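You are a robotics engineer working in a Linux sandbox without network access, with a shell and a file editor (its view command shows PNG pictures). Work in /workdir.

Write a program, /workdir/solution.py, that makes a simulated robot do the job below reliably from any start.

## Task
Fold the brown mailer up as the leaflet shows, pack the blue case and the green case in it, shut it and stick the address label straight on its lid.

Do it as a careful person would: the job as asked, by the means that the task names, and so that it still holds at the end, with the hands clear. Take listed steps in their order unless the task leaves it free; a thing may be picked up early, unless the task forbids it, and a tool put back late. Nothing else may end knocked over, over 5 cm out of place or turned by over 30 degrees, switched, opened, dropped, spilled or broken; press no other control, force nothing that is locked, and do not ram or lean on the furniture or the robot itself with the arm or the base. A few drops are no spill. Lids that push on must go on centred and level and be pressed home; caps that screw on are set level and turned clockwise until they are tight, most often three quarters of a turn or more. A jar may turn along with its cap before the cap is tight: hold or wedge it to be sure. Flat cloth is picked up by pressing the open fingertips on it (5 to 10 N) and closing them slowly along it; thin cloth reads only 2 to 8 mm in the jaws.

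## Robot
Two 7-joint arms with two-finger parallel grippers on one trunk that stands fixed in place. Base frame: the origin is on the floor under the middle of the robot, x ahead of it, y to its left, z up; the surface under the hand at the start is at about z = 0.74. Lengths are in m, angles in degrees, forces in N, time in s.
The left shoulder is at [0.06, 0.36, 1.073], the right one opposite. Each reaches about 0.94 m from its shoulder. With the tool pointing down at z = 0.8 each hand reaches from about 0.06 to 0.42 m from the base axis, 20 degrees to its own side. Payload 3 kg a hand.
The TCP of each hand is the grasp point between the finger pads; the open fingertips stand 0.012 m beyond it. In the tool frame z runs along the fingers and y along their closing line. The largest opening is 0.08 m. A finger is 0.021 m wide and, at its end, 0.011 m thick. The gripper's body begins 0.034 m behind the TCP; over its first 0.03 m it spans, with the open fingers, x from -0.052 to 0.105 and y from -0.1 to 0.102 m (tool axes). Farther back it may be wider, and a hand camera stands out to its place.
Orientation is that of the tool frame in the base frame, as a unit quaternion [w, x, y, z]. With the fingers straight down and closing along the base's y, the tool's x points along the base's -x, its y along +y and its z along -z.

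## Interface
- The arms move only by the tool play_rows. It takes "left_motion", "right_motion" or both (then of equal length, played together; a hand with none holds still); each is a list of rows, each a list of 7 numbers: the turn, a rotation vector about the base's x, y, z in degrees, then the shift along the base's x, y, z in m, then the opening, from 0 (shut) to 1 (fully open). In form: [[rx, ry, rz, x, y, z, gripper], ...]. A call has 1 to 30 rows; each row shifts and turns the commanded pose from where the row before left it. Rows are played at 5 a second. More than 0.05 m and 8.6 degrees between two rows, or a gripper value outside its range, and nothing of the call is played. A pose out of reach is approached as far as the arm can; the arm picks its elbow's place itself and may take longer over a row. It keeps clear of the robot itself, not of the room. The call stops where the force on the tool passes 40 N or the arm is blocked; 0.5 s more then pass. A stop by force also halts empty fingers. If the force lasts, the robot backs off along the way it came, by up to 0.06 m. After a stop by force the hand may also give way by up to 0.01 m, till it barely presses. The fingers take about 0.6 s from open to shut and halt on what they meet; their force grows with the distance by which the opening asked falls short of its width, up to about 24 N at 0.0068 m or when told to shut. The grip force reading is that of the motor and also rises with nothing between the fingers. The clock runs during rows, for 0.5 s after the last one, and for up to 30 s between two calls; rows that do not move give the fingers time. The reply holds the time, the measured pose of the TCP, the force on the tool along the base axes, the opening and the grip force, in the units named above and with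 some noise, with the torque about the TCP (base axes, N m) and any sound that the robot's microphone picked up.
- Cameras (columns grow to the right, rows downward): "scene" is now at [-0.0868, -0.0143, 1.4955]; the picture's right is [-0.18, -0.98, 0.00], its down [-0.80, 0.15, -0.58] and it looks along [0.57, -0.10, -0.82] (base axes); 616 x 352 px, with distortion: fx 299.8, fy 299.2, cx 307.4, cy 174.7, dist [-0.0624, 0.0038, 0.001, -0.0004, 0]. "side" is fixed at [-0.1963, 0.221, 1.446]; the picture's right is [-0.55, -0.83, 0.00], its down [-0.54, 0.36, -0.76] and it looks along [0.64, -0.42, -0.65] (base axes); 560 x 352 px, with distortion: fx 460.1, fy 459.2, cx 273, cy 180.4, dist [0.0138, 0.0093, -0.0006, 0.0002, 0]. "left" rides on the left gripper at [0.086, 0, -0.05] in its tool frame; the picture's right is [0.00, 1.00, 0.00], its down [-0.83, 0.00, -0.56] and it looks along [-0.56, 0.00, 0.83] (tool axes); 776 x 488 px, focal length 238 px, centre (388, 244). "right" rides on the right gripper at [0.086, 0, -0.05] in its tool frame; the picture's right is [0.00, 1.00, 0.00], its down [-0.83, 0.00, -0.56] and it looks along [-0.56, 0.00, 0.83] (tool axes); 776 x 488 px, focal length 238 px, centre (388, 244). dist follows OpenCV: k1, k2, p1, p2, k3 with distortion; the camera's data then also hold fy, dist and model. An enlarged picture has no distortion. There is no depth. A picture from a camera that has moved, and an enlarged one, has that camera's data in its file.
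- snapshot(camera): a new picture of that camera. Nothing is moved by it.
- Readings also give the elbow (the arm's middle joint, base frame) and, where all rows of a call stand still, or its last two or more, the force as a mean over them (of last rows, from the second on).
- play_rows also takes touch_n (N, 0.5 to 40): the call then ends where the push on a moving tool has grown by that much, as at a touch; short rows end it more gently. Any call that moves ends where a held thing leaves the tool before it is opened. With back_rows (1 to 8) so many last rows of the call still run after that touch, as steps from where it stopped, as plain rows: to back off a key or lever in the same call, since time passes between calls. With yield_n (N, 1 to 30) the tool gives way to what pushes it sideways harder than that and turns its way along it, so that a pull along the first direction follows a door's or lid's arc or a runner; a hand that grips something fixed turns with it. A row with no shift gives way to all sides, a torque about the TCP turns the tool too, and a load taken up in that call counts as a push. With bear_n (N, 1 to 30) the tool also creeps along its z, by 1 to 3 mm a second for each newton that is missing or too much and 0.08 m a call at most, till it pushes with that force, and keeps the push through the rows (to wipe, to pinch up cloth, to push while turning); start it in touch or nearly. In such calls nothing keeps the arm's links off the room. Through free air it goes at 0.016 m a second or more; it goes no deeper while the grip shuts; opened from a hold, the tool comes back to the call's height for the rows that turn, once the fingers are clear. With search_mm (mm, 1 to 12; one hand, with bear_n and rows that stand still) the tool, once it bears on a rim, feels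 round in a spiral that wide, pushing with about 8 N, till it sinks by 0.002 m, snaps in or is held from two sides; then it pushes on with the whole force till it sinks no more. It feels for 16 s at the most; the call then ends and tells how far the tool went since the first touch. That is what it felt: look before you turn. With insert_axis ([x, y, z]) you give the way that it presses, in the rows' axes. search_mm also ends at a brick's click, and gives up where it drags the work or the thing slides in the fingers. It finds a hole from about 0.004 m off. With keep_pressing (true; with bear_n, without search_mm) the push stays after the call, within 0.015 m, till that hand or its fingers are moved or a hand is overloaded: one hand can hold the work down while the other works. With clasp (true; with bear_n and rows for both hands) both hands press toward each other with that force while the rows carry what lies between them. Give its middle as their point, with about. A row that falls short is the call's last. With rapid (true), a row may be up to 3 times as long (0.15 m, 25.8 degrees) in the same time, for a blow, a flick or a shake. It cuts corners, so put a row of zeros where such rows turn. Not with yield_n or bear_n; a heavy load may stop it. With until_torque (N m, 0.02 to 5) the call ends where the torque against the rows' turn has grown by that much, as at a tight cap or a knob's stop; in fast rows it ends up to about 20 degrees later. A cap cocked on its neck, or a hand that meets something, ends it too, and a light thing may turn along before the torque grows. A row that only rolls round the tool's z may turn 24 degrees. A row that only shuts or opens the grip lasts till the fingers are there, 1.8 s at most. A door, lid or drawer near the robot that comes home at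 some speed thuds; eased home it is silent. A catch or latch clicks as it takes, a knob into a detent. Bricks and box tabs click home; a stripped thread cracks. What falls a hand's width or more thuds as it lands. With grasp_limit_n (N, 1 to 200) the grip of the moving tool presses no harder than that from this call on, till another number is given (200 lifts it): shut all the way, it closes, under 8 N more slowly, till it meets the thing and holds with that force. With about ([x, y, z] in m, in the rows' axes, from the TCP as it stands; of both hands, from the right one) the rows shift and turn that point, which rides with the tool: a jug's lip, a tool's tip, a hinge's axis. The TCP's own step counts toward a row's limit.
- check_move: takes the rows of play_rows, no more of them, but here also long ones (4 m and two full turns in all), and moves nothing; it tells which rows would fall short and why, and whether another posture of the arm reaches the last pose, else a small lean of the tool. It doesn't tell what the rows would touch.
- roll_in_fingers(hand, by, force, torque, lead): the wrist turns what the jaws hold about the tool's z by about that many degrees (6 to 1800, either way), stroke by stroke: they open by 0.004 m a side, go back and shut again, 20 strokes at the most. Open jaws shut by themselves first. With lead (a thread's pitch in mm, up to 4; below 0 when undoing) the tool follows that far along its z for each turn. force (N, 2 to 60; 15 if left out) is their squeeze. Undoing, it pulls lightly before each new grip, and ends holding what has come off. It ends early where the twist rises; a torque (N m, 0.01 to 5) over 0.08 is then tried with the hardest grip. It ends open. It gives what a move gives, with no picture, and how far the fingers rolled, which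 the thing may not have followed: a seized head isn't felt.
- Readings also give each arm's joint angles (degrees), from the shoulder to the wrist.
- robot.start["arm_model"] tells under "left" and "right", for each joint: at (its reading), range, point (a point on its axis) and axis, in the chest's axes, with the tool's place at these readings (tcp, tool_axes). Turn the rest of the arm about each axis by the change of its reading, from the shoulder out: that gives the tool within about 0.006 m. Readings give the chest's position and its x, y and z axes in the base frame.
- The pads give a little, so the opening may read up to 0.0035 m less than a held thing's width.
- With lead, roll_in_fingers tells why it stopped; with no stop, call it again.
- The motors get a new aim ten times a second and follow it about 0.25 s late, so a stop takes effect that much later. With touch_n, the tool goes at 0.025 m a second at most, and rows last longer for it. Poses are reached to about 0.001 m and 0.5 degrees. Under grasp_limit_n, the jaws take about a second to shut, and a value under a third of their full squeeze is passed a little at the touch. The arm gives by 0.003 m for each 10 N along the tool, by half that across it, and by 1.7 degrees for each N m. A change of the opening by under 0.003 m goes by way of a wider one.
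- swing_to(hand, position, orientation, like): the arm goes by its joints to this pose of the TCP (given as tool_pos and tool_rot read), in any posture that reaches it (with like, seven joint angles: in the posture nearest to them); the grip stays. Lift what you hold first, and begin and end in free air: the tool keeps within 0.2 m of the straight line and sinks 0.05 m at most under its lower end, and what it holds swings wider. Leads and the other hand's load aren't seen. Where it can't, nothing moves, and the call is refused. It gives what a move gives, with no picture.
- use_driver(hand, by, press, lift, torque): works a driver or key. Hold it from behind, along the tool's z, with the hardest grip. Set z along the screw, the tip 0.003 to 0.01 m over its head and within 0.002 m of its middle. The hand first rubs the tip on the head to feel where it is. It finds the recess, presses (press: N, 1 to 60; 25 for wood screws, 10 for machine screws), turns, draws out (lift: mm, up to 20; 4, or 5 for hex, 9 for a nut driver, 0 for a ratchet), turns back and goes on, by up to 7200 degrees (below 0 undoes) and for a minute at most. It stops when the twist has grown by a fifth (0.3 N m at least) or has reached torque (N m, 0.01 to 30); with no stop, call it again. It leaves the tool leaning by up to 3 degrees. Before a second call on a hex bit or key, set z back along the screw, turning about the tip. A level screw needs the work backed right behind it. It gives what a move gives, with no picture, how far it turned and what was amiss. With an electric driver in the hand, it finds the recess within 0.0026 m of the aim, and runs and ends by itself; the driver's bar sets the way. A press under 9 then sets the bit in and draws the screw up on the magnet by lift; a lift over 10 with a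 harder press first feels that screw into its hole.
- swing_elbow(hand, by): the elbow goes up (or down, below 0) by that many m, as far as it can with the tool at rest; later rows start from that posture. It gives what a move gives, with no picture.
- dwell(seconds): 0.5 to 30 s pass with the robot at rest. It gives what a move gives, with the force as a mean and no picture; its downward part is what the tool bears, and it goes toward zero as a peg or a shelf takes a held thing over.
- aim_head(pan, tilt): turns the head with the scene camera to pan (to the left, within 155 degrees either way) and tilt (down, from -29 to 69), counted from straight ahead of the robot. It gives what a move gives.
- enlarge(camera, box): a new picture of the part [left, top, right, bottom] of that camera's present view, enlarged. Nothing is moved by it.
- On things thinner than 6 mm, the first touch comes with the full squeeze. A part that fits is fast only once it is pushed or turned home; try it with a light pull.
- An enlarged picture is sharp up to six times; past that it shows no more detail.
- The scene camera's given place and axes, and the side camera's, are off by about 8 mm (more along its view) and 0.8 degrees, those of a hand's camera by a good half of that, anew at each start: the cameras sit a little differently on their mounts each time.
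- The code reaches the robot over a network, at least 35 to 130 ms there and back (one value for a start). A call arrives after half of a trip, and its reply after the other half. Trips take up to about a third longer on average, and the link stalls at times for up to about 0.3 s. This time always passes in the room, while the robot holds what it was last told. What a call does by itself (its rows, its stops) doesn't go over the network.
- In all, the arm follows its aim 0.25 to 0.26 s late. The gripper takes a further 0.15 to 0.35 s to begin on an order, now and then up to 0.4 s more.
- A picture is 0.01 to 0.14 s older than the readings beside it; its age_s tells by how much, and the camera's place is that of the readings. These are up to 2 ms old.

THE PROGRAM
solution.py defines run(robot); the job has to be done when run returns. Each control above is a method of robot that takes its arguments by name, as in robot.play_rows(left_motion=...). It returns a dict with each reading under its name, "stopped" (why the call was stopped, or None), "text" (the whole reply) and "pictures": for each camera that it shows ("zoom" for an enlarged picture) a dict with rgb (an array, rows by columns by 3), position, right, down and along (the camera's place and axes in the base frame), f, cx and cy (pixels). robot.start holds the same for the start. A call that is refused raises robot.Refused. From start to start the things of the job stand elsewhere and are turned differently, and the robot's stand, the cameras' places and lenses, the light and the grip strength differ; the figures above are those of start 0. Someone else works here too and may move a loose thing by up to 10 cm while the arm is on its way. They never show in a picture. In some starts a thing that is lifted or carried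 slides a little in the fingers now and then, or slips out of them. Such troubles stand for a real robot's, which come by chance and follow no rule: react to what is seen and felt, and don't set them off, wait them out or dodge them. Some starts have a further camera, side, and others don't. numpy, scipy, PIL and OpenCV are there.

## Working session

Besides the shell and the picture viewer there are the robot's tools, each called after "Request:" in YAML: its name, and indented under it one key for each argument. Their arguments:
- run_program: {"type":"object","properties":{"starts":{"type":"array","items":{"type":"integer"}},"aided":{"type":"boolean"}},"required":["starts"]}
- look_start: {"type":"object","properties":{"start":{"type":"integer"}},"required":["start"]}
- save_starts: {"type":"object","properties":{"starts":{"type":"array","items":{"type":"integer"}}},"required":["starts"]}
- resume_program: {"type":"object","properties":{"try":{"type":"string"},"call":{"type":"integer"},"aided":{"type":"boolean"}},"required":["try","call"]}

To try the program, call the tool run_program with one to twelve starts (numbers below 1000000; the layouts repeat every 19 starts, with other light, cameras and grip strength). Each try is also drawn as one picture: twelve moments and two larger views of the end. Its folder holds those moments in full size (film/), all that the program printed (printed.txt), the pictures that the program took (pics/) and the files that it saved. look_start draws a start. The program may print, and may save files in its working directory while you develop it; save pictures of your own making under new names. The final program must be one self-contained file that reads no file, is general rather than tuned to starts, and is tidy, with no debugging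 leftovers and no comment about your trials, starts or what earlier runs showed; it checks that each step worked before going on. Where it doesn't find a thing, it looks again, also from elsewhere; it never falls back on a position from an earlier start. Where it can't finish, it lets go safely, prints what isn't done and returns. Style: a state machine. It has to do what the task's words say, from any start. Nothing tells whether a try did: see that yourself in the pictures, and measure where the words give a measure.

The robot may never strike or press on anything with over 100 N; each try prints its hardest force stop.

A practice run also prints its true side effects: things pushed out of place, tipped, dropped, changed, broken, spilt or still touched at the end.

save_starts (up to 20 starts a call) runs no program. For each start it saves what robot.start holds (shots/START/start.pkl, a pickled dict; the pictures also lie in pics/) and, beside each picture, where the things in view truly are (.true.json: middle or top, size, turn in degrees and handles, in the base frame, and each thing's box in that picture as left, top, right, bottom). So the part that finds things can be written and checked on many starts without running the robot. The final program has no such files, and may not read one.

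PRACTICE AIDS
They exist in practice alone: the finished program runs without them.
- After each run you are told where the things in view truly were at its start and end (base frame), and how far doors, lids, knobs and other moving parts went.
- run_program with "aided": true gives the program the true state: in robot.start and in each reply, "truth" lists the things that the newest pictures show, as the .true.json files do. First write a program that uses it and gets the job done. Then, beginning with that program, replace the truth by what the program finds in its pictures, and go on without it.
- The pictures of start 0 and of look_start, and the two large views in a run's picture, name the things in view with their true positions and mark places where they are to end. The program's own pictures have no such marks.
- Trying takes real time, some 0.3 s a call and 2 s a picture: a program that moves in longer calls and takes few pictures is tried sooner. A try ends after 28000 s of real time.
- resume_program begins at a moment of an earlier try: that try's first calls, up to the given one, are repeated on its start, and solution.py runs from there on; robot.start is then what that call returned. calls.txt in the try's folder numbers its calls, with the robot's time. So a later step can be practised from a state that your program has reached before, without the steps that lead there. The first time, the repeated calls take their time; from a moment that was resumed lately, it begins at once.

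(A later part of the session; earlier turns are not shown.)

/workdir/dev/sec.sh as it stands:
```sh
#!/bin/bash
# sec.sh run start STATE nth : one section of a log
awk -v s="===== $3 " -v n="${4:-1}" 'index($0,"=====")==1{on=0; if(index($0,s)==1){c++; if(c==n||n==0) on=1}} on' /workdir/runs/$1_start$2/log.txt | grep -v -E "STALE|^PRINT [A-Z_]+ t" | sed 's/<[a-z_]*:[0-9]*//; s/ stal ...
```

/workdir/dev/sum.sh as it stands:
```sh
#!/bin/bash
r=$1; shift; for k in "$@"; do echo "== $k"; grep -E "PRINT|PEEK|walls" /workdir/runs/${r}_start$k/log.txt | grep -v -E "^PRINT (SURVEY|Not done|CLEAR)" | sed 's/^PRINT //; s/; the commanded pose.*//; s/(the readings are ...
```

Request:
run_program:
  starts: [112,116,119,121]
  aided: true

```text
start 112: the program ran to its end; ended at 55 s after 32 calls; force stops 0; side effects: order label is still touched; picture: runs/078_start112/film.png
truly, at the start (base frame, m): brown mailer middle [0.595, -0.063, 0.742], turned 46.0 degrees; case middle [0.544, 0.209, 0.748], turned 46.0 degrees; brown mailer inside top [0.592, -0.061, 0.743], turned 46.0 degrees; case middle [0.714, 0.157, 0.748], turned -170.0 degrees; address label middle [0.515, -0.418, 0.815], turned -84.0 degrees; guide pin middle [0.54, 0.365, 0.792], turned -90.0 degrees; brown mailer right lid wing middle [0.554, 0.106, 0.742], turned to -0.0 degrees (shut 90.0, open 0.0); brown mailer right back ear middle [0.612, 0.059, 0.742], turned to -0.0 degrees (shut 90.0, open 0.0); brown mailer right inner wall middle [0.717, 0.063, 0.742], turned to -0.0 degrees (shut 90.0, open 0.0); small black plate middle [0.655, 0.375, 0.76], turned -90.0 degrees; brown mailer right wall top middle [0.695, 0.04, 0.742], turned to -0.0 degrees (shut 90.0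, open 0.0); guide pin middle [0.49, 0.365, 0.792], turned -90.0 degrees; brown mailer right outer wall middle [0.673, 0.017, 0.742], turned to -0.0 degrees (shut 90.0, open 0.0); label feeder middle [0.565, -0.413, 0.777], turned -84.0 degrees; pin block middle [0.515, 0.365, 0.752], turned -90.0 degrees; brown mailer left front ear middle [0.578, -0.186, 0.742], turned to -0.0 degrees (shut 90.0, open 0.0)
truly, at the end (base frame, m): brown mailer middle [0.595, -0.063, 0.742], turned 46.0 degrees; case middle [0.544, 0.209, 0.748], turned 46.0 degrees; brown mailer inside top [0.592, -0.061, 0.743], turned 46.0 degrees; case middle [0.714, 0.157, 0.748], turned -170.0 degrees; address label middle [0.508, -0.063, 0.901], turned -88.0 degrees; brown mailer left back ear middle [0.473, -0.084, 0.742], turned to 0.0 degrees (shut 90.0, open 0.0); brown mailer back wall middle [0.541, -0.011, 0.742], turned to -0.1 degrees (shut 90.0, open 0.0); brown mailer left lid wing middle [0.424, -0.028, 0.742], turned to -0.0 degrees (shut 90.0, open 0.0); brown mailer left outer wall middle [0.516, -0.144, 0.742], turned to -0.0 degrees (shut 90.0, open 0.0); brown mailer lid middle [0.489, 0.039, 0.742], turned to -0.0 degrees (shut 90.0, open 0.0); brown mailer left wall top middle [0.494, -0.167, 0.742], turned to -0.0 degrees (shut 90.0, open 0.0); brown mailer left inner wall middle [0.472, -0.19, 0.742], turned to -0.0 degrees (shut 90.0, open 0.0); brown mailer left front ear middle [0.578, -0.186, 0.742], turned to -0.0 degrees (shut 90.0, open 0.0); guide pin middle [0.49, 0.365, 0.792], turned -90.0 degrees; brown mailer tuck flap middle [0.439, 0.087, 0.742], turned to 0.0 degrees (shut 90.0, open 0.0); brown mailer front wall middle [0.648, -0.115, 0.742], turned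 to -0.0 degrees (shut 90.0, open 0.0)
truly, parts that move: brown mailer right lid wing turns from 90 (shut) to 0 (open) degrees: -0 at the start, -0 to -0 on the way, -0 at the end; brown mailer right back ear turns from 90 (shut) to 0 (open) degrees: -0 at the start, -0 to -0 on the way, -0 at the end; brown mailer right inner wall turns from 90 (shut) to 0 (open) degrees: -0 at the start, -0 to -0 on the way, -0 at the end; brown mailer right wall top turns from 90 (shut) to 0 (open) degrees: -0 at the start, -0 to -0 on the way, -0 at the end; brown mailer right outer wall turns from 90 (shut) to 0 (open) degrees: -0 at the start, -0 to -0 on the way, -0 at the end; brown mailer left front ear turns from 90 (shut) to 0 (open) degrees: -0 at the start, -0 to -0 on the way, -0 at the end; brown mailer left inner wall turns from 90 (shut) to 0 (open) degrees: -0 at the start, -0 to -0 on the way, -0 at the end; brown mailer left wall top turns from 90 (shut) to 0 (open) degrees: -0 at the start, -0 to -0 on the way, -0 at the end
peeled 29
goal 30 [118  30 -73 144  44   8  99]

start 116: the program ran to its end; ended at 57 s after 36 calls; force stops 0; side effects: order label is still touched; picture: runs/078_start116/film.png
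truly, at the start (base frame, m): brown mailer middle [0.56, -0.1, 0.742], turned -161.0 degrees; case middle [0.498, 0.273, 0.748], turned 46.0 degrees; brown mailer inside top [0.562, -0.104, 0.743], turned -161.0 degrees; case middle [0.46, 0.135, 0.748], turned 155.0 degrees; address label middle [0.571, -0.422, 0.815], turned -104.0 degrees; brown mailer left front ear middle [0.631, 0.001, 0.742], turned to -0.0 degrees (shut 90.0, open 0.0); brown mailer right lid wing middle [0.52, -0.269, 0.742], turned to -0.0 degrees (shut 90.0, open 0.0); brown mailer right back ear middle [0.49, -0.201, 0.742], turned to -0.0 degrees (shut 90.0, open 0.0); brown mailer front wall middle [0.536, -0.03, 0.742], turned to -0.0 degrees (shut 90.0, open 0.0); label feeder middle [0.619, -0.434, 0.777], turned -104.0 degrees; guide pin middle [0.49, 0.365, 0.792], turned -90.0 degrees; brown mailer lid middle [0.608, -0.239, 0.742], turned to -0.0 degrees (shut 90.0, open 0.0); brown mailer left outer wall middle [0.667, -0.063, 0.742], turned to -0.0 degrees (shut 90.0, open 0.0); brown mailer tuck flap middle [0.631, -0.305, 0.742], turned to 0.0 degrees (shut 90.0, open 0.0); brown mailer left wall top middle [0.697, -0.053, 0.742], turned to -0.0 degrees (shut 90.0, open 0.0); brown mailer right wall top middle [0.423, -0.147, 0.742], turned to -0.0 degrees (shut 90.0, open 0.0)
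truly, at the end (base frame, m): brown mailer middle [0.56, -0.1, 0.742], turned -161.0 degrees; case middle [0.498, 0.273, 0.748], turned 46.0 degrees; brown mailer inside top [0.562, -0.104, 0.743], turned -161.0 degrees; case middle [0.46, 0.135, 0.748], turned 155.0 degrees; address label middle [0.502, -0.058, 0.902], turned -88.0 degrees; brown mailer right front ear middle [0.442, -0.063, 0.742], turned to -0.0 degrees (shut 90.0, open 0.0); brown mailer front wall middle [0.536, -0.03, 0.742], turned to -0.0 degrees (shut 90.0, open 0.0); brown mailer right outer wall middle [0.454, -0.136, 0.742], turned to -0.0 degrees (shut 90.0, open 0.0); brown mailer right wall top middle [0.423, -0.147, 0.742], turned to -0.0 degrees (shut 90.0, open 0.0); brown mailer right inner wall middle [0.393, -0.157, 0.742], turned to -0.0 degrees (shut 90.0, open 0.0); guide pin middle [0.44, 0.365, 0.792], turned -90.0 degrees; brown mailer right back ear middle [0.49, -0.201, 0.742], turned to -0.0 degrees (shut 90.0, open 0.0); brown mailer back wall middle [0.585, -0.17, 0.742], turned to -0.1 degrees (shut 90.0, open 0.0); guide pin middle [0.49, 0.365, 0.792], turned -90.0 degrees; brown mailer left front ear middle [0.631, 0.001, 0.742], turned to -0.0 degrees (shut 90.0, open 0.0); brown mailer left outer wall middle [0.667, -0.063, 0.742], turned to -0.0 degrees (shut 90.0, open 0.0)
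truly, parts that move: brown mailer left front ear turns from 90 (shut) to 0 (open) degrees: -0 at the start, -0 to -0 on the way, -0 at the end; brown mailer right lid wing turns from 90 (shut) to 0 (open) degrees: -0 at the start, -0 to -0 on the way, -0 at the end; brown mailer right back ear turns from 90 (shut) to 0 (open) degrees: -0 at the start, -0 to -0 on the way, -0 at the end; brown mailer front wall turns from 90 (shut) to 0 (open) degrees: -0 at the start, -0 to -0 on the way, -0 at the end; brown mailer lid turns from 90 (shut) to 0 (open) degrees: -0 at the start, -0 to -0 on the way, -0 at the end; brown mailer left outer wall turns from 90 (shut) to 0 (open) degrees: -0 at the start, -0 to -0 on the way, -0 at the end; brown mailer tuck flap turns from 90 (shut) to 0 (open) degrees: 0 at the start, 0 to 0 on the way, 0 at the end; brown mailer left wall top turns from 90 (shut) to 0 (open) degrees: -0 at the start, -0 to -0 on the way, -0 at the end
peeled 33
goal 34 [120  31 -74 144  44   9  99]

start 119: the program ran to its end; ended at 56 s after 34 calls; force stops 0; side effects: order label is still touched; picture: runs/078_start119/film.png
truly, at the start (base frame, m): brown mailer middle [0.398, -0.176, 0.741], turned -92.0 degrees; case middle [0.599, 0.186, 0.748], turned -107.0 degrees; brown mailer inside top [0.402, -0.176, 0.743], turned -92.0 degrees; case middle [0.582, 0.045, 0.748], turned 56.0 degrees; address label middle [0.416, -0.479, 0.815], turned -68.0 degrees; label feeder middle [0.463, -0.461, 0.777], turned -68.0 degrees; brown mailer left inner wall middle [0.404, 0.0, 0.741], turned to -0.0 degrees (shut 90.0, open 0.0); brown mailer left wall top middle [0.403, -0.031, 0.741], turned to -0.0 degrees (shut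 90.0, open 0.0); brown mailer right inner wall middle [0.392, -0.352, 0.741], turned to -0.0 degrees (shut 90.0, open 0.0); brown mailer left outer wall middle [0.402, -0.064, 0.741], turned to -0.0 degrees (shut 90.0, open 0.0); brown mailer right wall top middle [0.393, -0.321, 0.741], turned to -0.0 degrees (shut 90.0, open 0.0); brown mailer right back ear middle [0.468, -0.278, 0.741], turned to 0.0 degrees (shut 90.0, open 0.0); brown mailer right outer wall middle [0.395, -0.288, 0.741], turned to -0.0 degrees (shut 90.0, open 0.0); brown mailer left back ear middle [0.474, -0.079, 0.741], turned to 0.0 degrees (shut 90.0, open 0.0); brown mailer left front ear middle [0.329, -0.074, 0.741], turned to -0.0 degrees (shut 90.0, open 0.0); brown mailer right lid wing middle [0.542, -0.274, 0.741], turned to 0.0 degrees (shut 90.0, open 0.0)
truly, at the end (base frame, m): brown mailer middle [0.398, -0.176, 0.741], turned -92.0 degrees; case middle [0.599, 0.186, 0.748], turned -107.0 degrees; brown mailer inside top [0.402, -0.176, 0.743], turned -92.0 degrees; case middle [0.582, 0.045, 0.748], turned 56.0 degrees; address label middle [0.502, -0.113, 0.901], turned -88.0 degrees; brown mailer left back ear middle [0.474, -0.079, 0.741], turned to 0.0 degrees (shut 90.0, open 0.0); brown mailer left lid wing middle [0.548, -0.088, 0.741], turned to 0.0 degrees (shut 90.0, open 0.0); brown mailer back wall middle [0.473, -0.178, 0.741], turned to -0.0 degrees (shut 90.0, open 0.0); brown mailer lid middle [0.546, -0.181, 0.741], turned to -0.0 degrees (shut 90.0, open 0.0); brown mailer left outer wall middle [0.402, -0.064, 0.741], turned to -0.0 degrees (shut 90.0, open 0.0); brown mailer left wall top middle [0.403, -0.031, 0.741], turned to -0.0 degrees (shut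 90.0, open 0.0); brown mailer left inner wall middle [0.404, 0.0, 0.741], turned to -0.0 degrees (shut 90.0, open 0.0); guide pin middle [0.44, 0.315, 0.792], turned -90.0 degrees; guide pin middle [0.39, 0.315, 0.792], turned -90.0 degrees; brown mailer tuck flap middle [0.615, -0.183, 0.741], turned to -0.0 degrees (shut 90.0, open 0.0); brown mailer left front ear middle [0.329, -0.074, 0.741], turned to -0.0 degrees (shut 90.0, open 0.0)
truly, parts that move: brown mailer left inner wall turns from 90 (shut) to 0 (open) degrees: -0 at the start, -0 to -0 on the way, -0 at the end; brown mailer left wall top turns from 90 (shut) to 0 (open) degrees: -0 at the start, -0 to -0 on the way, -0 at the end; brown mailer right inner wall turns from 90 (shut) to 0 (open) degrees: -0 at the start, -0 to -0 on the way, -0 at the end; brown mailer left outer wall turns from 90 (shut) to 0 (open) degrees: -0 at the start, -0 to -0 on the way, -0 at the end; brown mailer right wall top turns from 90 (shut) to 0 (open) degrees: -0 at the start, -0 to -0 on the way, -0 at the end; brown mailer right back ear turns from 90 (shut) to 0 (open) degrees: 0 at the start, 0 to 0 on the way, 0 at the end; brown mailer right outer wall turns from 90 (shut) to 0 (open) degrees: -0 at the start, -0 to -0 on the way, -0 at the end; brown mailer left back ear turns from 90 (shut) to 0 (open) degrees: 0 at the start, 0 to 0 on the way, 0 at the end
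peeled 31
goal 32 [126  43 -81 147  48  18  99]

start 121: the program ran to its end; ended at 58 s after 32 calls; force stops 0; side effects: order label is still touched; picture: runs/078_start121/film.png
truly, at the start (base frame, m): brown mailer middle [0.716, -0.092, 0.742], turned 100.0 degrees; case middle [0.451, 0.064, 0.748], turned -42.0 degrees; brown mailer inside top [0.712, -0.092, 0.743], turned 100.0 degrees; case middle [0.566, 0.12, 0.748], turned 94.0 degrees; address label middle [0.434, -0.477, 0.815], turned -69.0 degrees; brown mailer right lid wing middle [0.554, -0.026, 0.742], turned to -0.0 degrees (shut 90.0, open 0.0); label feeder middle [0.48, -0.459, 0.777], turned -69.0 degrees; brown mailer right back ear middle [0.626, -0.007, 0.742], turned to -0.0 degrees (shut 90.0, open 0.0); guide pin middle [0.49, 0.315, 0.792], turned -90.0 degrees; guide pin middle [0.44, 0.315, 0.792], turned -90.0 degrees; brown mailer tuck flap middle [0.502, -0.13, 0.742], turned to 0.0 degrees (shut 90.0, open 0.0); brown mailer right inner wall middle [0.684, 0.082, 0.742], turned to -0.0 degrees (shut 90.0, open 0.0); brown mailer left lid wing middle [0.587, -0.209, 0.742], turned to -0.0 degrees (shut 90.0, open 0.0); brown mailer right wall top middle [0.69, 0.051, 0.742], turned to -0.0 degrees (shut 90.0, open 0.0); brown mailer lid middle [0.57, -0.118, 0.742], turned to -0.0 degrees (shut 90.0, open 0.0); pin block middle [0.465, 0.315, 0.752], turned -90.0 degrees
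truly, at the end (base frame, m): brown mailer middle [0.716, -0.092, 0.742], turned 100.0 degrees; case middle [0.451, 0.064, 0.748], turned -42.0 degrees; brown mailer inside top [0.712, -0.092, 0.743], turned 100.0 degrees; case middle [0.566, 0.12, 0.748], turned 94.0 degrees; address label middle [0.501, -0.113, 0.902], turned -88.0 degrees; brown mailer tuck flap middle [0.502, -0.13, 0.742], turned to 0.0 degrees (shut 90.0, open 0.0); brown mailer lid middle [0.57, -0.118, 0.742], turned to -0.0 degrees (shut 90.0, open 0.0); brown mailer right lid wing middle [0.554, -0.026, 0.742], turned to -0.0 degrees (shut 90.0, open 0.0); guide pin middle [0.44, 0.315, 0.792], turned -90.0 degrees; brown mailer left lid wing middle [0.587, -0.209, 0.742], turned to -0.0 degrees (shut 90.0, open 0.0); guide pin middle [0.49, 0.315, 0.792], turned -90.0 degrees; brown mailer back wall middle [0.642, -0.105, 0.742], turned to -0.1 degrees (shut 90.0, open 0.0); brown mailer right back ear middle [0.626, -0.007, 0.742], turned to -0.0 degrees (shut 90.0, open 0.0); brown mailer left back ear middle [0.661, -0.203, 0.742], turned to 0.0 degrees (shut 90.0, open 0.0); pin block middle [0.465, 0.315, 0.752], turned -90.0 degrees; brown mailer right outer wall middle [0.696, 0.019, 0.742], turned to -0.0 degrees (shut 90.0, open 0.0)
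truly, parts that move: brown mailer right lid wing turns from 90 (shut) to 0 (open) degrees: -0 at the start, -0 to -0 on the way, -0 at the end; brown mailer right back ear turns from 90 (shut) to 0 (open) degrees: -0 at the start, -0 to -0 on the way, -0 at the end; brown mailer tuck flap turns from 90 (shut) to 0 (open) degrees: 0 at the start, 0 to 0 on the way, 0 at the end; brown mailer right inner wall turns from 90 (shut) to 0 (open) degrees: -0 at the start, -0 to -0 on the way, -0 at the end; brown mailer left lid wing turns from 90 (shut) to 0 (open) degrees: -0 at the start, -0 to -0 on the way, -0 at the end; brown mailer right wall top turns from 90 (shut) to 0 (open) degrees: -0 at the start, -0 to -0 on the way, -0 at the end; brown mailer lid turns from 90 (shut) to 0 (open) degrees: -0 at the start, -0 to -0 on the way, -0 at the end; brown mailer left back ear turns from 90 (shut) to 0 (open) degrees: 0 at the start, 0 to 0 on the way, 0 at the end
peeled 29
goal 30 [126  44 -81 146  48  18  98]
```

```bash
cd /workdir; for k in 112 116 119 121; do echo == $k; tail -16 runs/078_start$k/log.txt | grep -v take_label | sed 's/ F\[[^]]*\]//; s/REFUSED.*/REF/; s/swing_in_parts:[0-9]*//' | cut -c1-130; done
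```

```text
== 112
   find_label 3 #16 m0.92 cpu1.2 () [ 515.1 -417.6] -84.5 err [0.1 0.4] -0.5 z75 tilt0
24 t43 go_up:1061<rise:1064 R p[333 6 182.1] w0.6
25 swing_to ['', 'swing_into:240'] REF
26 t45 <<genexpr>:254 R p[260 21 258.4] w0.6 q[  2 -15   4 153  48  26 -22]
27 t47 <<genexpr>:254 R p[294 -68 281.2] w0.6 q[ -7 -28  10 154   6  54 -46]
   find_label 4 #29 m0.13 cpu1.2 LOST
PRINT peeled 29
30 t55 <swing_into:240 R p[18 6 187.4] w0.6 q[118  30 -73 144  44   8  99]
PRINT goal 30 [118  30 -73 144  44   8  99]
== 116
24 t43 go_up:1061<rise:1064 R p[345 68 181.7] w0.2
25 swing_to ['', 'swing_into:240'] REF
26 swing_to ['', '<genexpr>:254'] REF
27 swing_to ['', '<genexpr>:254'] REF
28 t45 <<genexpr>:254 R p[339 103 218.6] w0.2 q[ -1   8  11 132 113  -8 -24]
29 t46 <<genexpr>:254 R p[323 120 254.3] w0.2 q[ -3   2  12 136  95   1 -23]
30 t47 <<genexpr>:254 R p[277 105 298.5] w0.2 q[ -4  -8  11 142  66  19 -31]
31 t50 <<genexpr>:254 R p[299 -63 280.6] w0.2 q[ -8 -29  12 155   7  54 -48]
   find_label 4 #33 m0.33 cpu1.3 LOST
PRINT peeled 33
34 t57 <swing_into:240 R p[19 5 187.2] w0.2 q[120  31 -74 144  44   9  99]
PRINT goal 34 [120  31 -74 144  44   9  99]
== 119
24 t43 go_up:1061<rise:1064 R p[344 -89 180.6] w0.3
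25 swing_to ['', 'swing_into:240'] REF
26 swing_to ['', '<genexpr>:254'] REF
27 t45 <<genexpr>:254 R p[307 -12 236.6] w0.3 q[ 13 -19 -14 160  91  11 -50]
28 t46 <<genexpr>:254 R p[251 9 275.4] w0.3 q[  7 -22  -6 158  63  25 -50]
29 t48 <<genexpr>:254 R p[247 -60 281.7] w0.3 q[ -7 -28  10 155   6  54 -47]
   find_label 4 #31 m0.16 cpu1.1 LOST
PRINT peeled 31
32 t56 <swing_into:240 R p[16 6 186.6] w0.3 q[126  43 -81 147  48  18  99]
PRINT goal 32 [126  43 -81 147  48  18  99]
== 121
   find_label 3 #16 m0.93 cpu1.2 () [ 434.5 -475. ] -69.4 err [0.5 2. ] -0.4 z75 tilt0
24 t44 go_up:1061<rise:1064 R p[340 -70 179.9] w0.4
25 swing_to ['', 'swing_into:240'] REF
26 t47 <<genexpr>:254 R p[247 17 276.0] w0.4 q[  7 -20  -5 156  64  25 -50]
27 t49 <<genexpr>:254 R p[246 -60 281.6] w0.4 q[ -7 -28  10 154   6  54 -47]
   find_label 4 #29 m0.30 cpu1.1 LOST
PRINT peeled 29
30 t58 <swing_into:240 R p[16 4 187.4] w0.4 q[126  44 -81 146  48  18  98]
PRINT goal 30 [126  44 -81 146  48  18  98]
```

```bash
cd /workdir; for k in 112 113 114 115 116 117 118 119 120 121 122 123; do echo "== $k"; awk '/^=====/{s=$2} /^PRINT Trouble/ && s!="PEEL"{sub(/PRINT Trouble [^:]*:/,""); print "  " s ":" substr($0,1,130)}' runs/077_start$k/log.txt; done
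```

```text
== 112
== 113
  FRONT_FLAP: the front wall stands at only 15 degrees
  TUCK_FLAP: the right hand was stopped: stopped in row 1 (left hand): the arm was blocked (hand on something outside); the commanded pose is 
== 114
  CLEAR: the left hand was stopped: stopped in row 1 (left hand): the force on the tool passed its limit at 40 N (the readings are from af
  FRONT_FLAP: the front wall stands at only 16 degrees
== 115
  PACK: the left hand was stopped: stopped in row 21 (left hand): the held thing left the tool; the commanded pose is now the measured on
== 116
  CLEAR: the case is not between the fingers
  CLEAR: the left hand was stopped: stopped in row 10 (left hand): the held thing left the tool; the commanded pose is now the measured on
  PACK: the left hand was stopped: stopped in row 4 (left hand): the held thing left the tool; the commanded pose is now the measured one
  LABEL: the right hand was stopped: stopped in row 5 (right hand): the force on the tool passed its limit at 40 N (the readings are from 
== 117
  CLEAR: the left hand was stopped: stopped in row 1 (left hand): the force on the tool passed its limit at 40 N (the readings are from af
== 118
  CLEAR: the left hand was stopped: stopped in row 11 (left hand): the held thing left the tool; the commanded pose is now the measured on
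  CLEAR: the case is not between the fingers
  PACK: the left hand was stopped: stopped in row 3 (left hand): the held thing left the tool; the commanded pose is now the measured one
  LABEL: the label is not in sight
== 119
== 120
  FRONT_FLAP: the front wall stands at only 0 degrees
== 121
  PACK: the left hand was stopped: stopped in row 7 (left hand): the held thing left the tool; the commanded pose is now the measured one
== 122
== 123
  ARRANGE: the right and left hand was stopped: stopped in row 5 (right hand): the force on the tool passed its limit at 40 N (the readings 
  LEFT_WING: the left lid wing stands at only 84 degrees
```

```bash
cd /workdir; f(){ sed 's/stops so far.*N//; s/hardest press[^N]*N//; s/right joints allow[^]]*\]//; s/left joints allow[^]]*\]//'; }; echo "=== 116"; dev/sec.sh 077 116 LABEL 0 330 | f | cut -c1-250 | head -40; echo "=== 118"; dev/sec.sh 077 118 LABEL 0 200 | f | tail -22
```

```text
=== 116
===== LABEL call 1012
1013 t1109 swing_into:253<<genexpr>:219 R p[19 3 187.0] F[1 0 0] w0.3 q[119  32 -73 144  46   9 100]
   look 107 #1016 m0.96 cpu0.2 @490 -43 -89.6 fw=86 bw=91 lid=89 tuck=87 lfe=93 lbe=91 low=90 lwt=95 liw=85 llw=100 rfe=91 rbe=94 row=90 rwt=93 riw=85 rlw=96
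1017 t1110 lay_label:1625 R p[19 4 137.6] F[0 0 0] w0.3
   look 108 #1020 m0.96 cpu0.3 @490 -43 -89.7 fw=86 bw=91 lid=88 tuck=87 lfe=93 lbe=91 low=90 lwt=95 liw=85 llw=100 rfe=91 rbe=94 row=90 rwt=93 riw=85 rlw=96
1021 t1116 lay_label:1628 R p[18 -3 81.6] F[0 0 0] w0.3
1022 t1118 bear:1041 R p[18 -4 75.6] F[0 0 1] w0.3
1023 t1120 bear:1041 L p[-384 -58 281.9] F[ 1 -1  0] w79.9 q[ -8 -28  11 154   6  54 -47] R p[17 -4 75.3] F[ 0 -1  2] w0.3 q[ 75  39 -45 116  43  64  92]   stopped in row 5 (right hand): the force on the tool passed its limit at 40
PRINT Trouble sticking the label on: the right hand was stopped: stopped in row 5 (right hand): the force on the tool passed its limit at 40 N 
1024 t1121 draw_off:1105 L p[-384 -58 281.9] F[0 0 0] w79.9 
1025 t1122 draw_off:1105 L p[-383 -57 331.3] F[0 0 1] w79.9 
1026 t1124 draw_off:1105 L p[-382 -58 360.4] F[1 0 0] w79.9 
1027 t1125 draw_off:1105 R p[18 -2 76.1] F[0 0 6] w8.3 
1028 t1127 draw_off:1105 R p[18 13 121.4] F[0 0 0] w8.8 
1029 t1128 draw_off:1105 R p[17 14 149.7] F[0 0 0] w8.8 
===== LABEL call 1029
1030 t1130 rise:1064 R p[17 15 252.2] F[ 0 -1  0] w80.0 
1031 t1135 swing_into:253<<genexpr>:219 R p[297 -62 282.1] F[0 1 0] w80.0 q[ -7 -28  10 154   6  54 -47] 
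PRINT label [17.4  3.7] -0.4 rise -2.8
   find_stuck_label 109 #1034 m0.98/0.92 cpu0.4 @491 -44 -89.6 fw=86 bw=89 lid=88 tuck=85 lfe=93 lbe=91 low=90 lwt=95 liw=85 llw=100 rfe=91 rbe=94 row=90 rwt=93 riw=85 rlw=96 rise -2.8 () [495.3 -61.3] -90.0
=== 118
847 t1119 rise:1064 R p[17 -29 252.1] F[0 0 0] w79.6
848 t1124 swing_into:253<<genexpr>:219 R p[291 -56 282.9] F[-1  0  0] w79.6 q[ -7 -28  10 154   6  54 -47]
   find_stuck_label 112 #851 m0.97/0.28 cpu0.3 LOST @480 -46 -88.9 fw=85 bw=86 lid=89 tuck=88 lfe=93 lbe=90 low=89 lwt=95 liw=85 llw=100 rfe=89 rbe=90 row=90 rwt=95 riw=85 rlw=95
   find_label 113 #853 m0.30 cpu1.4 LOST
PRINT Trouble sticking the label on: the label is not in sight
854 t1126 draw_off:1105 L p[-386 -43 280.9] F[-1  1  0] w80.0
855 t1128 draw_off:1105 L p[-385 -43 331.3] F[0 1 0] w80.0
856 t1130 draw_off:1105 L p[-386 -44 362.4] F[0 0 0] w80.0
857 t1130 draw_off:1105 R p[294 -56 282.9] F[-1  0  0] w79.6
858 t1132 draw_off:1105 R p[293 -56 332.8] F[0 1 0] w79.6
859 t1134 draw_off:1105 R p[293 -56 361.1] F[0 1 0] w79.6
860 t1134 rise:1064 L p[-386 -44 362.3] F[ 0 -1  1] w80.0
861 t1136 swing_into:253<<genexpr>:219 L p[-305 25 283.2] F[1 0 0] w80.0 q[  0 -13  12 141   3  52 -35]
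862 t1137 rise:1064 R p[293 -56 360.9] F[0 0 0] w79.6
863 t1139 swing_into:253<<genexpr>:219 R p[214 15 280.8] F[0 0 0] w79.6 q[  1 -13  12 141   3  52 -35]
864 t1140 turn_head:778
   look 114 #868 m0.97 cpu0.2 @480 -46 -88.8 fw=85 bw=85 lid=89 tuck=88 lfe=93 lbe=90 low=90 lwt=95 liw=85 llw=100 rfe=89 rbe=90 row=90 rwt=95 riw=85 rlw=95
===== LABEL call 868
869 t1141 rise:1064 R p[214 15 281.0] F[-1  0  0] w79.6
870 t1143 swing_into:253<<genexpr>:219 R p[293 -55 283.0] F[ 0  1 -1] w79.6 q[ -7 -28  10 154   6  54 -47]
PRINT label [18.8  3.3] -1.1 rise -1.3
   find_stuck_label 115 #873 m0.97/0.94 cpu0.2 @481 -46 -88.8 fw=85 bw=85 lid=89 tuck=88 lfe=93 lbe=90 low=90 lwt=95 liw=85 llw=100 rfe=89 rbe=90 row=90 rwt=95 riw=85 rlw=95 rise -1.3 () [484.6 -64.7]
```

```bash
cd /workdir; f(){ sed 's/stops so far.*N//; s/hardest press[^N]*N//; s/right joints allow[^]]*\]//; s/left joints allow[^]]*\]//; s/; the commanded pose.*//; s/(the readings are from after the stop)//'; }; for k in 114 117; do echo "=== $k"; grep -B9 -A4 -m1 "PRINT Trouble" runs/077_start$k/log.txt | f | cut -c1-230; done; echo "=== 113"; grep -B8 -A3 -m1 "PRINT Trouble raising the tuck" runs/077_start113/log.txt | f | cut -c1-260; echo "=== 123"; grep -B6 -A2 -m1 "PRINT Trouble" runs/077_start123/log.txt | f | cut -c1-260
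```

```text
=== 114
   find_case 7 #35 m0.93 cpu0.4 ('blue',) [355.2  13.9] 68.9
36 t54 take_case:1399<take_case:1852 L p[-76 303 252.8] F[-1  0  0] w72.2
   find_case 8 #38 m0.93 cpu0.4 ('blue',) [355.2  14.2] 68.9
39 t56 take_case:1400<take_case:1852 L p[-80 301 122.3] F[ 0 -1  0] w72.2
   find_case 9 #41 m0.90 cpu0.4 ('blue',) [356.5  14.2] 68.6
42 t58 take_case:1402<take_case:1852 L p[-76 302 46.7] F[0 0 1] w72.2
43 t60 take_case:1403<take_case:1852 L p[-74 299 26.6] F[-1  4 25] w71.8
44 t61 take_case:1404<take_case:1852 L p[-73 298 28.3] F[ 0 -1  0] w4.1 q[ 34  24  12 142 -24  13 -43] R p[-44 -59 281.7] F[ 1  0 -2] w80.0 q[ -8 -28  11 154   6  54 -47]   
PRINT CLEAR t61 #44 @466 -277 7  
PRINT Trouble clearing the cases off the work place: the left hand was stopped: stopped in row 1 (left hand): the force on the tool passed its limit at 40 N 
45 t62 draw_off:1105<recover:1788 L p[-74 297 29.1] F[ 1 -1  1] w12.3 
46 t64 draw_off:1105<recover:1788 L p[-76 298 76.7] F[-1  1 -1] w12.3 
47 t66 draw_off:1105<recover:1788 L p[-75 297 106.3] F[0 0 0] w12.3 
48 t67 draw_off:1105<recover:1788 R p[-44 -59 281.8] F[0 0 1] w80.0 
=== 117
   find_case 2 #13 m0.93 cpu0.3 ('blue',) [478.8 207.2] 64.8
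14 t30 take_case:1399<take_case:1852 L p[285 148 251.3] F[-1 -1  0] w72.0
   find_case 3 #16 m0.93 cpu0.3 ('blue',) [479.4 206.9] 64.7
17 t32 take_case:1400<take_case:1852 L p[283 146 124.3] F[0 0 0] w72.0
   find_case 4 #19 m0.93 cpu0.4 ('blue',) [479.3 207. ] 64.8
20 t34 take_case:1402<take_case:1852 L p[287 146 41.3] F[ 0 -1  1] w72.0
21 t35 take_case:1403<take_case:1852 L p[287 145 26.0] F[ 5  2 31] w73.1
22 t36 take_case:1404<take_case:1852 L p[285 144 26.6] F[ 0 -1  1] w69.0 q[  4  24  12 143 -19  17 -81] R p[-264 141 281.1] F[1 0 0] w80.1 q[ -8 -28  10 154   6  54 -47]   
PRINT CLEAR t36 #22 @596 -91 84  
PRINT Trouble clearing the cases off the work place: the left hand was stopped: stopped in row 1 (left hand): the force on the tool passed its limit at 40 N 
23 t37 draw_off:1105<recover:1788 L p[285 144 26.7] F[1 0 1] w77.2 
24 t39 draw_off:1105<recover:1788 L p[283 141 77.3] F[-1  1  1] w77.2 
25 t40 draw_off:1105<recover:1788 L p[283 142 107.3] F[0 0 0] w77.2 
26 t41 draw_off:1105<recover:1788 R p[-264 141 281.0] F[1 0 0] w80.1 
=== 113
211 t280 bear:1041<seat_pad:1177 R p[38 215 14.2] F[3 0 8] w59.5
212 t282 bear:1041<seat_pad:1177 R p[38 215 14.5] F[1 1 4] w60.3
213 t284 bear:1041<seat_pad:1178 R p[37 214 14.7] F[1 4 2] w61.1
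214 t287 raise_flap:1207<raise_tuck:1929 R p[37 211 37.4] F[1 7 0] w61.4
215 t289 raise_flap:1207<raise_tuck:1929 R p[38 206 53.4] F[1 9 2] w61.9
216 t291 raise_flap:1207<raise_tuck:1929 R p[37 184 54.0] F[ 0 -1  0] w60.0
217 t292 raise_flap:1212<raise_tuck:1929 L p[-74 50 17.6] F[-1 -5 24] w76.4 q[  -3   42   36  126   40    6 -108] R p[37 184 54.4] F[0 0 0] w60.0 q[  3  48  25  95 -23  47 -52]  stops so far: 1 stopped in row 1 (left hand): the arm was blocked (hand on somethi
PRINT TUCK_FLAP t292 #217 @477 -37 -90 tuck=38 
PRINT Trouble raising the tuck flap: the right hand was stopped: stopped in row 1 (left hand): the arm was blocked (hand on something outside)
218 t293 draw_off:1105<recover:1788 R p[37 184 53.8] F[0 0 0] w67.6
219 t295 draw_off:1105<recover:1788 R p[38 187 103.4] F[-1  0  0] w67.6
220 t296 draw_off:1105<recover:1788 R p[37 188 134.3] F[ 0  0 -1] w67.6
=== 123
80 t106 drag:1659<arrange:1895 L p[3 136 105.0] F[0 0 0] w0.0 R p[-1 -76 104.5] F[ 1 -1  0] w0.0
   look 14 #83 m0.98 cpu0.4 @432 -125 25.6 
84 t108 drag:1663<arrange:1895 L p[2 135 30.0] F[0 0 1] w0.0 R p[-1 -76 33.0] F[0 0 1] w0.0
85 t110 drag:1664<arrange:1895 L p[2 133 16.3] F[0 1 0] w0.0 R p[-1 -75 17.5] F[ 0 -1 -1] w0.0
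86 t111 drag:1665<arrange:1895 L p[1 135 14.6] F[ 1  0 -1] w0.0 q[ 34  28  11 138 -21  15 -25] R p[-1 -75 15.3] F[0 1 0] w0.3 q[ 15  24   5 146 -12  10 -59]    
PRINT ARRANGE t111 #86 @432 -125 26  
PRINT Trouble drawing the blank's front wall over the bench's edge: the right and left hand was stopped: stopped in row 5 (right hand): the force on the tool passed its limit at 40 N 
87 t112 draw_off:1105<recover:1788 L p[1 135 14.6] F[ 1 -1  0] w7.9 
88 t114 draw_off:1105<recover:1788 L p[1 135 65.9] F[0 0 0] w7.9 
```

```bash
cd /workdir/dev; ls -la; wc -l core.py kin.py shape.py sight.py eyes.py fold.py job.py; cat mk.sh
```

```text
total 452
drwxr-xr-x 8 agent agent  4096 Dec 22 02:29 .
drwxr-xr-x 8 agent agent  4096 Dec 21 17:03 ..
-rw-r--r-- 1 agent agent   729 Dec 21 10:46 c1.py
-rw-r--r-- 1 agent agent  1943 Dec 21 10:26 clear.py
-rw-r--r-- 1 agent agent  1980 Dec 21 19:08 consts.py
-rw-r--r-- 1 agent agent 10832 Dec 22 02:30 core.py
-rw-r--r-- 1 agent agent  1205 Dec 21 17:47 data.py
-rw-r--r-- 1 agent agent  6859 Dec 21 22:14 dbg.py
-rw-r--r-- 1 agent agent  3258 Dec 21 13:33 e32.py
-rw-r--r-- 1 agent agent  4192 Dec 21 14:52 e40.py
-rw-r--r-- 1 agent agent  1283 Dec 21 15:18 e41.py
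-rw-r--r-- 1 agent agent   697 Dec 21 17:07 e42.py
-rw-r--r-- 1 agent agent    89 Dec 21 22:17 e50.py
-rw-r--r-- 1 agent agent   438 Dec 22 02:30 e51.py
-rw-r--r-- 1 agent agent  1687 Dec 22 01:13 e52.py
-rw-r--r-- 1 agent agent   735 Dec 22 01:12 e53.py
-rw-r--r-- 1 agent agent   362 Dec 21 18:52 ed.py
-rw-r--r-- 1 agent agent 13531 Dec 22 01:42 eyes.py
-rw-r--r-- 1 agent agent 35018 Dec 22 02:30 fold.py
-rw-r--r-- 1 agent agent   621 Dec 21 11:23 g.py
-rw-r--r-- 1 agent agent 17373 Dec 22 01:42 job.py
-rw-r--r-- 1 agent agent  6494 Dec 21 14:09 kin.py
-rw-r--r-- 1 agent agent   830 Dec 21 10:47 lay.py
-rw-r--r-- 1 agent agent  5190 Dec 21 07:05 lib.py
-rw-r--r-- 1 agent agent  1255 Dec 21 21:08 lk.py
-rw-r--r-- 1 agent agent   354 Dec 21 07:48 m.py
-rwxr-xr-x 1 agent agent   427 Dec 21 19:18 mk.sh
-rw-r--r-- 1 agent agent   587 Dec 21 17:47 mo.py
-rw-r--r-- 1 agent agent 15647 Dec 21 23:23 mock.py
-rw-r--r-- 1 agent agent  1215 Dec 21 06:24 mont.py
-rw-r--r-- 1 agent agent  1628 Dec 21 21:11 obst.py
-rw-r--r-- 1 agent agent  1605 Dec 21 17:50 off.py
drwxr-xr-x 2 agent agent  4096 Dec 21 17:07 old
drwxr-xr-x 2 agent agent  4096 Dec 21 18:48 old65
drwxr-xr-x 2 agent agent  4096 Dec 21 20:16 old66
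drwxr-xr-x 2 agent agent  4096 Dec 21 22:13 old68
drwxr-xr-x 2 agent agent  4096 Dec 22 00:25 old70
-rw-r--r-- 1 agent agent  1138 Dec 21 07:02 ortho.py
drwxr-xr-x 2 agent agent  4096 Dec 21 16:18 p
-rw-r--r-- 1 agent agent  1876 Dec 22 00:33 picks.py
-rw-r--r-- 1 agent agent  4447 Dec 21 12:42 pipe.py
-rwxr-xr-x 1 agent agent   110 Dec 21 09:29 pr.sh
-rw-r--r-- 1 agent agent  1074 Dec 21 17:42 pv.py
-rw-r--r-- 1 agent agent   867 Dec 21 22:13 re2.py
-rw-r--r-- 1 agent agent  3432 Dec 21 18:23 rp.py
-rw-r--r-- 1 agent agent   701 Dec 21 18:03 rs.py
-rw-r--r-- 1 agent agent  3591 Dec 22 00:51 s1.py
-rw-r--r-- 1 agent agent   910 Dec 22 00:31 s2.py
-rw-r--r-- 1 agent agent  2407 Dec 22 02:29 s3.py
-rwxr-xr-x 1 agent agent   384 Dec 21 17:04 sec.sh
-rw-r--r-- 1 agent agent  1338 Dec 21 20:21 shape.py
-rw-r--r-- 1 agent agent 16071 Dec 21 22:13 sight.py
-rw-r--r-- 1 agent agent   897 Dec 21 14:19 smoke.py
-rw-r--r-- 1 agent agent   920 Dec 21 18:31 st1.py
-rw-r--r-- 1 agent agent  6527 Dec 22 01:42 stub.py
-rwxr-xr-x 1 agent agent   388 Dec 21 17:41 sum.sh
-rw-r--r-- 1 agent agent  2599 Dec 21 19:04 t.py
-rw-r--r-- 1 agent agent  1650 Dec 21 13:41 t1.py
-rw-r--r-- 1 agent agent  1611 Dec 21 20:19 t10.py
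-rw-r--r-- 1 agent agent   939 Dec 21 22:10 t11.py
-rw-r--r-- 1 agent agent  1538 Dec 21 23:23 t12.py
-rw-r--r-- 1 agent agent   900 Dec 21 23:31 t13.py
-rw-r--r-- 1 agent agent  1936 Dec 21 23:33 t14.py
-rw-r--r-- 1 agent agent   812 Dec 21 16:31 t2.py
-rw-r--r-- 1 agent agent   871 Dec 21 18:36 t3.py
-rw-r--r-- 1 agent agent  1509 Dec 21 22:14 t4.py
-rw-r--r-- 1 agent agent   143 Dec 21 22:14 t5.py
-rw-r--r-- 1 agent agent   314 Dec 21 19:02 t6.py
-rw-r--r-- 1 agent agent   759 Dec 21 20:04 t7.py
-rw-r--r-- 1 agent agent   945 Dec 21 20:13 t8.py
-rw-r--r-- 1 agent agent   823 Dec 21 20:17 t9.py
-rw-r--r-- 1 agent agent  1212 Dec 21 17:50 v1.py
-rw-r--r-- 1 agent agent   629 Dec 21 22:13 v10.py
-rw-r--r-- 1 agent agent   536 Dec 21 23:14 v11.py
-rw-r--r-- 1 agent agent   751 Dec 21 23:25 v12.py
-rw-r--r-- 1 agent agent   811 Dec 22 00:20 v13.py
-rw-r--r-- 1 agent agent   625 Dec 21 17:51 v2.py
-rw-r--r-- 1 agent agent   504 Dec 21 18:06 v3.py
-rw-r--r-- 1 agent agent  1190 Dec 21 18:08 v4.py
-rw-r--r-- 1 agent agent  1586 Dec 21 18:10 v5.py
-rw-r--r-- 1 agent agent   564 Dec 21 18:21 v6.py
-rw-r--r-- 1 agent agent  1210 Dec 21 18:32 v7.py
-rw-r--r-- 1 agent agent   947 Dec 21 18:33 v8.py
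-rw-r--r-- 1 agent agent   871 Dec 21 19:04 v9.py
   266 core.py
   117 kin.py
    41 shape.py
   295 sight.py
   272 eyes.py
   684 fold.py
   395 job.py
  2070 total
#!/bin/bash
# mk.sh [extra.py] : debug build;  mk.sh final : tidy build
cd /workdir/dev
if [ "$1" = final ]; then cat core.py kin.py shape.py sight.py eyes.py fold.py job.py > ../solution.py
else cat core.py kin.py shape.py sight.py eyes.py fold.py job.py dbg.py consts.py "$@" > ../solution.py; fi
python -c "exec(compile(open('/workdir/solution.py').read(),'s','exec'))"; python -m pyflakes ../solution.py 2>/dev/null | head
```

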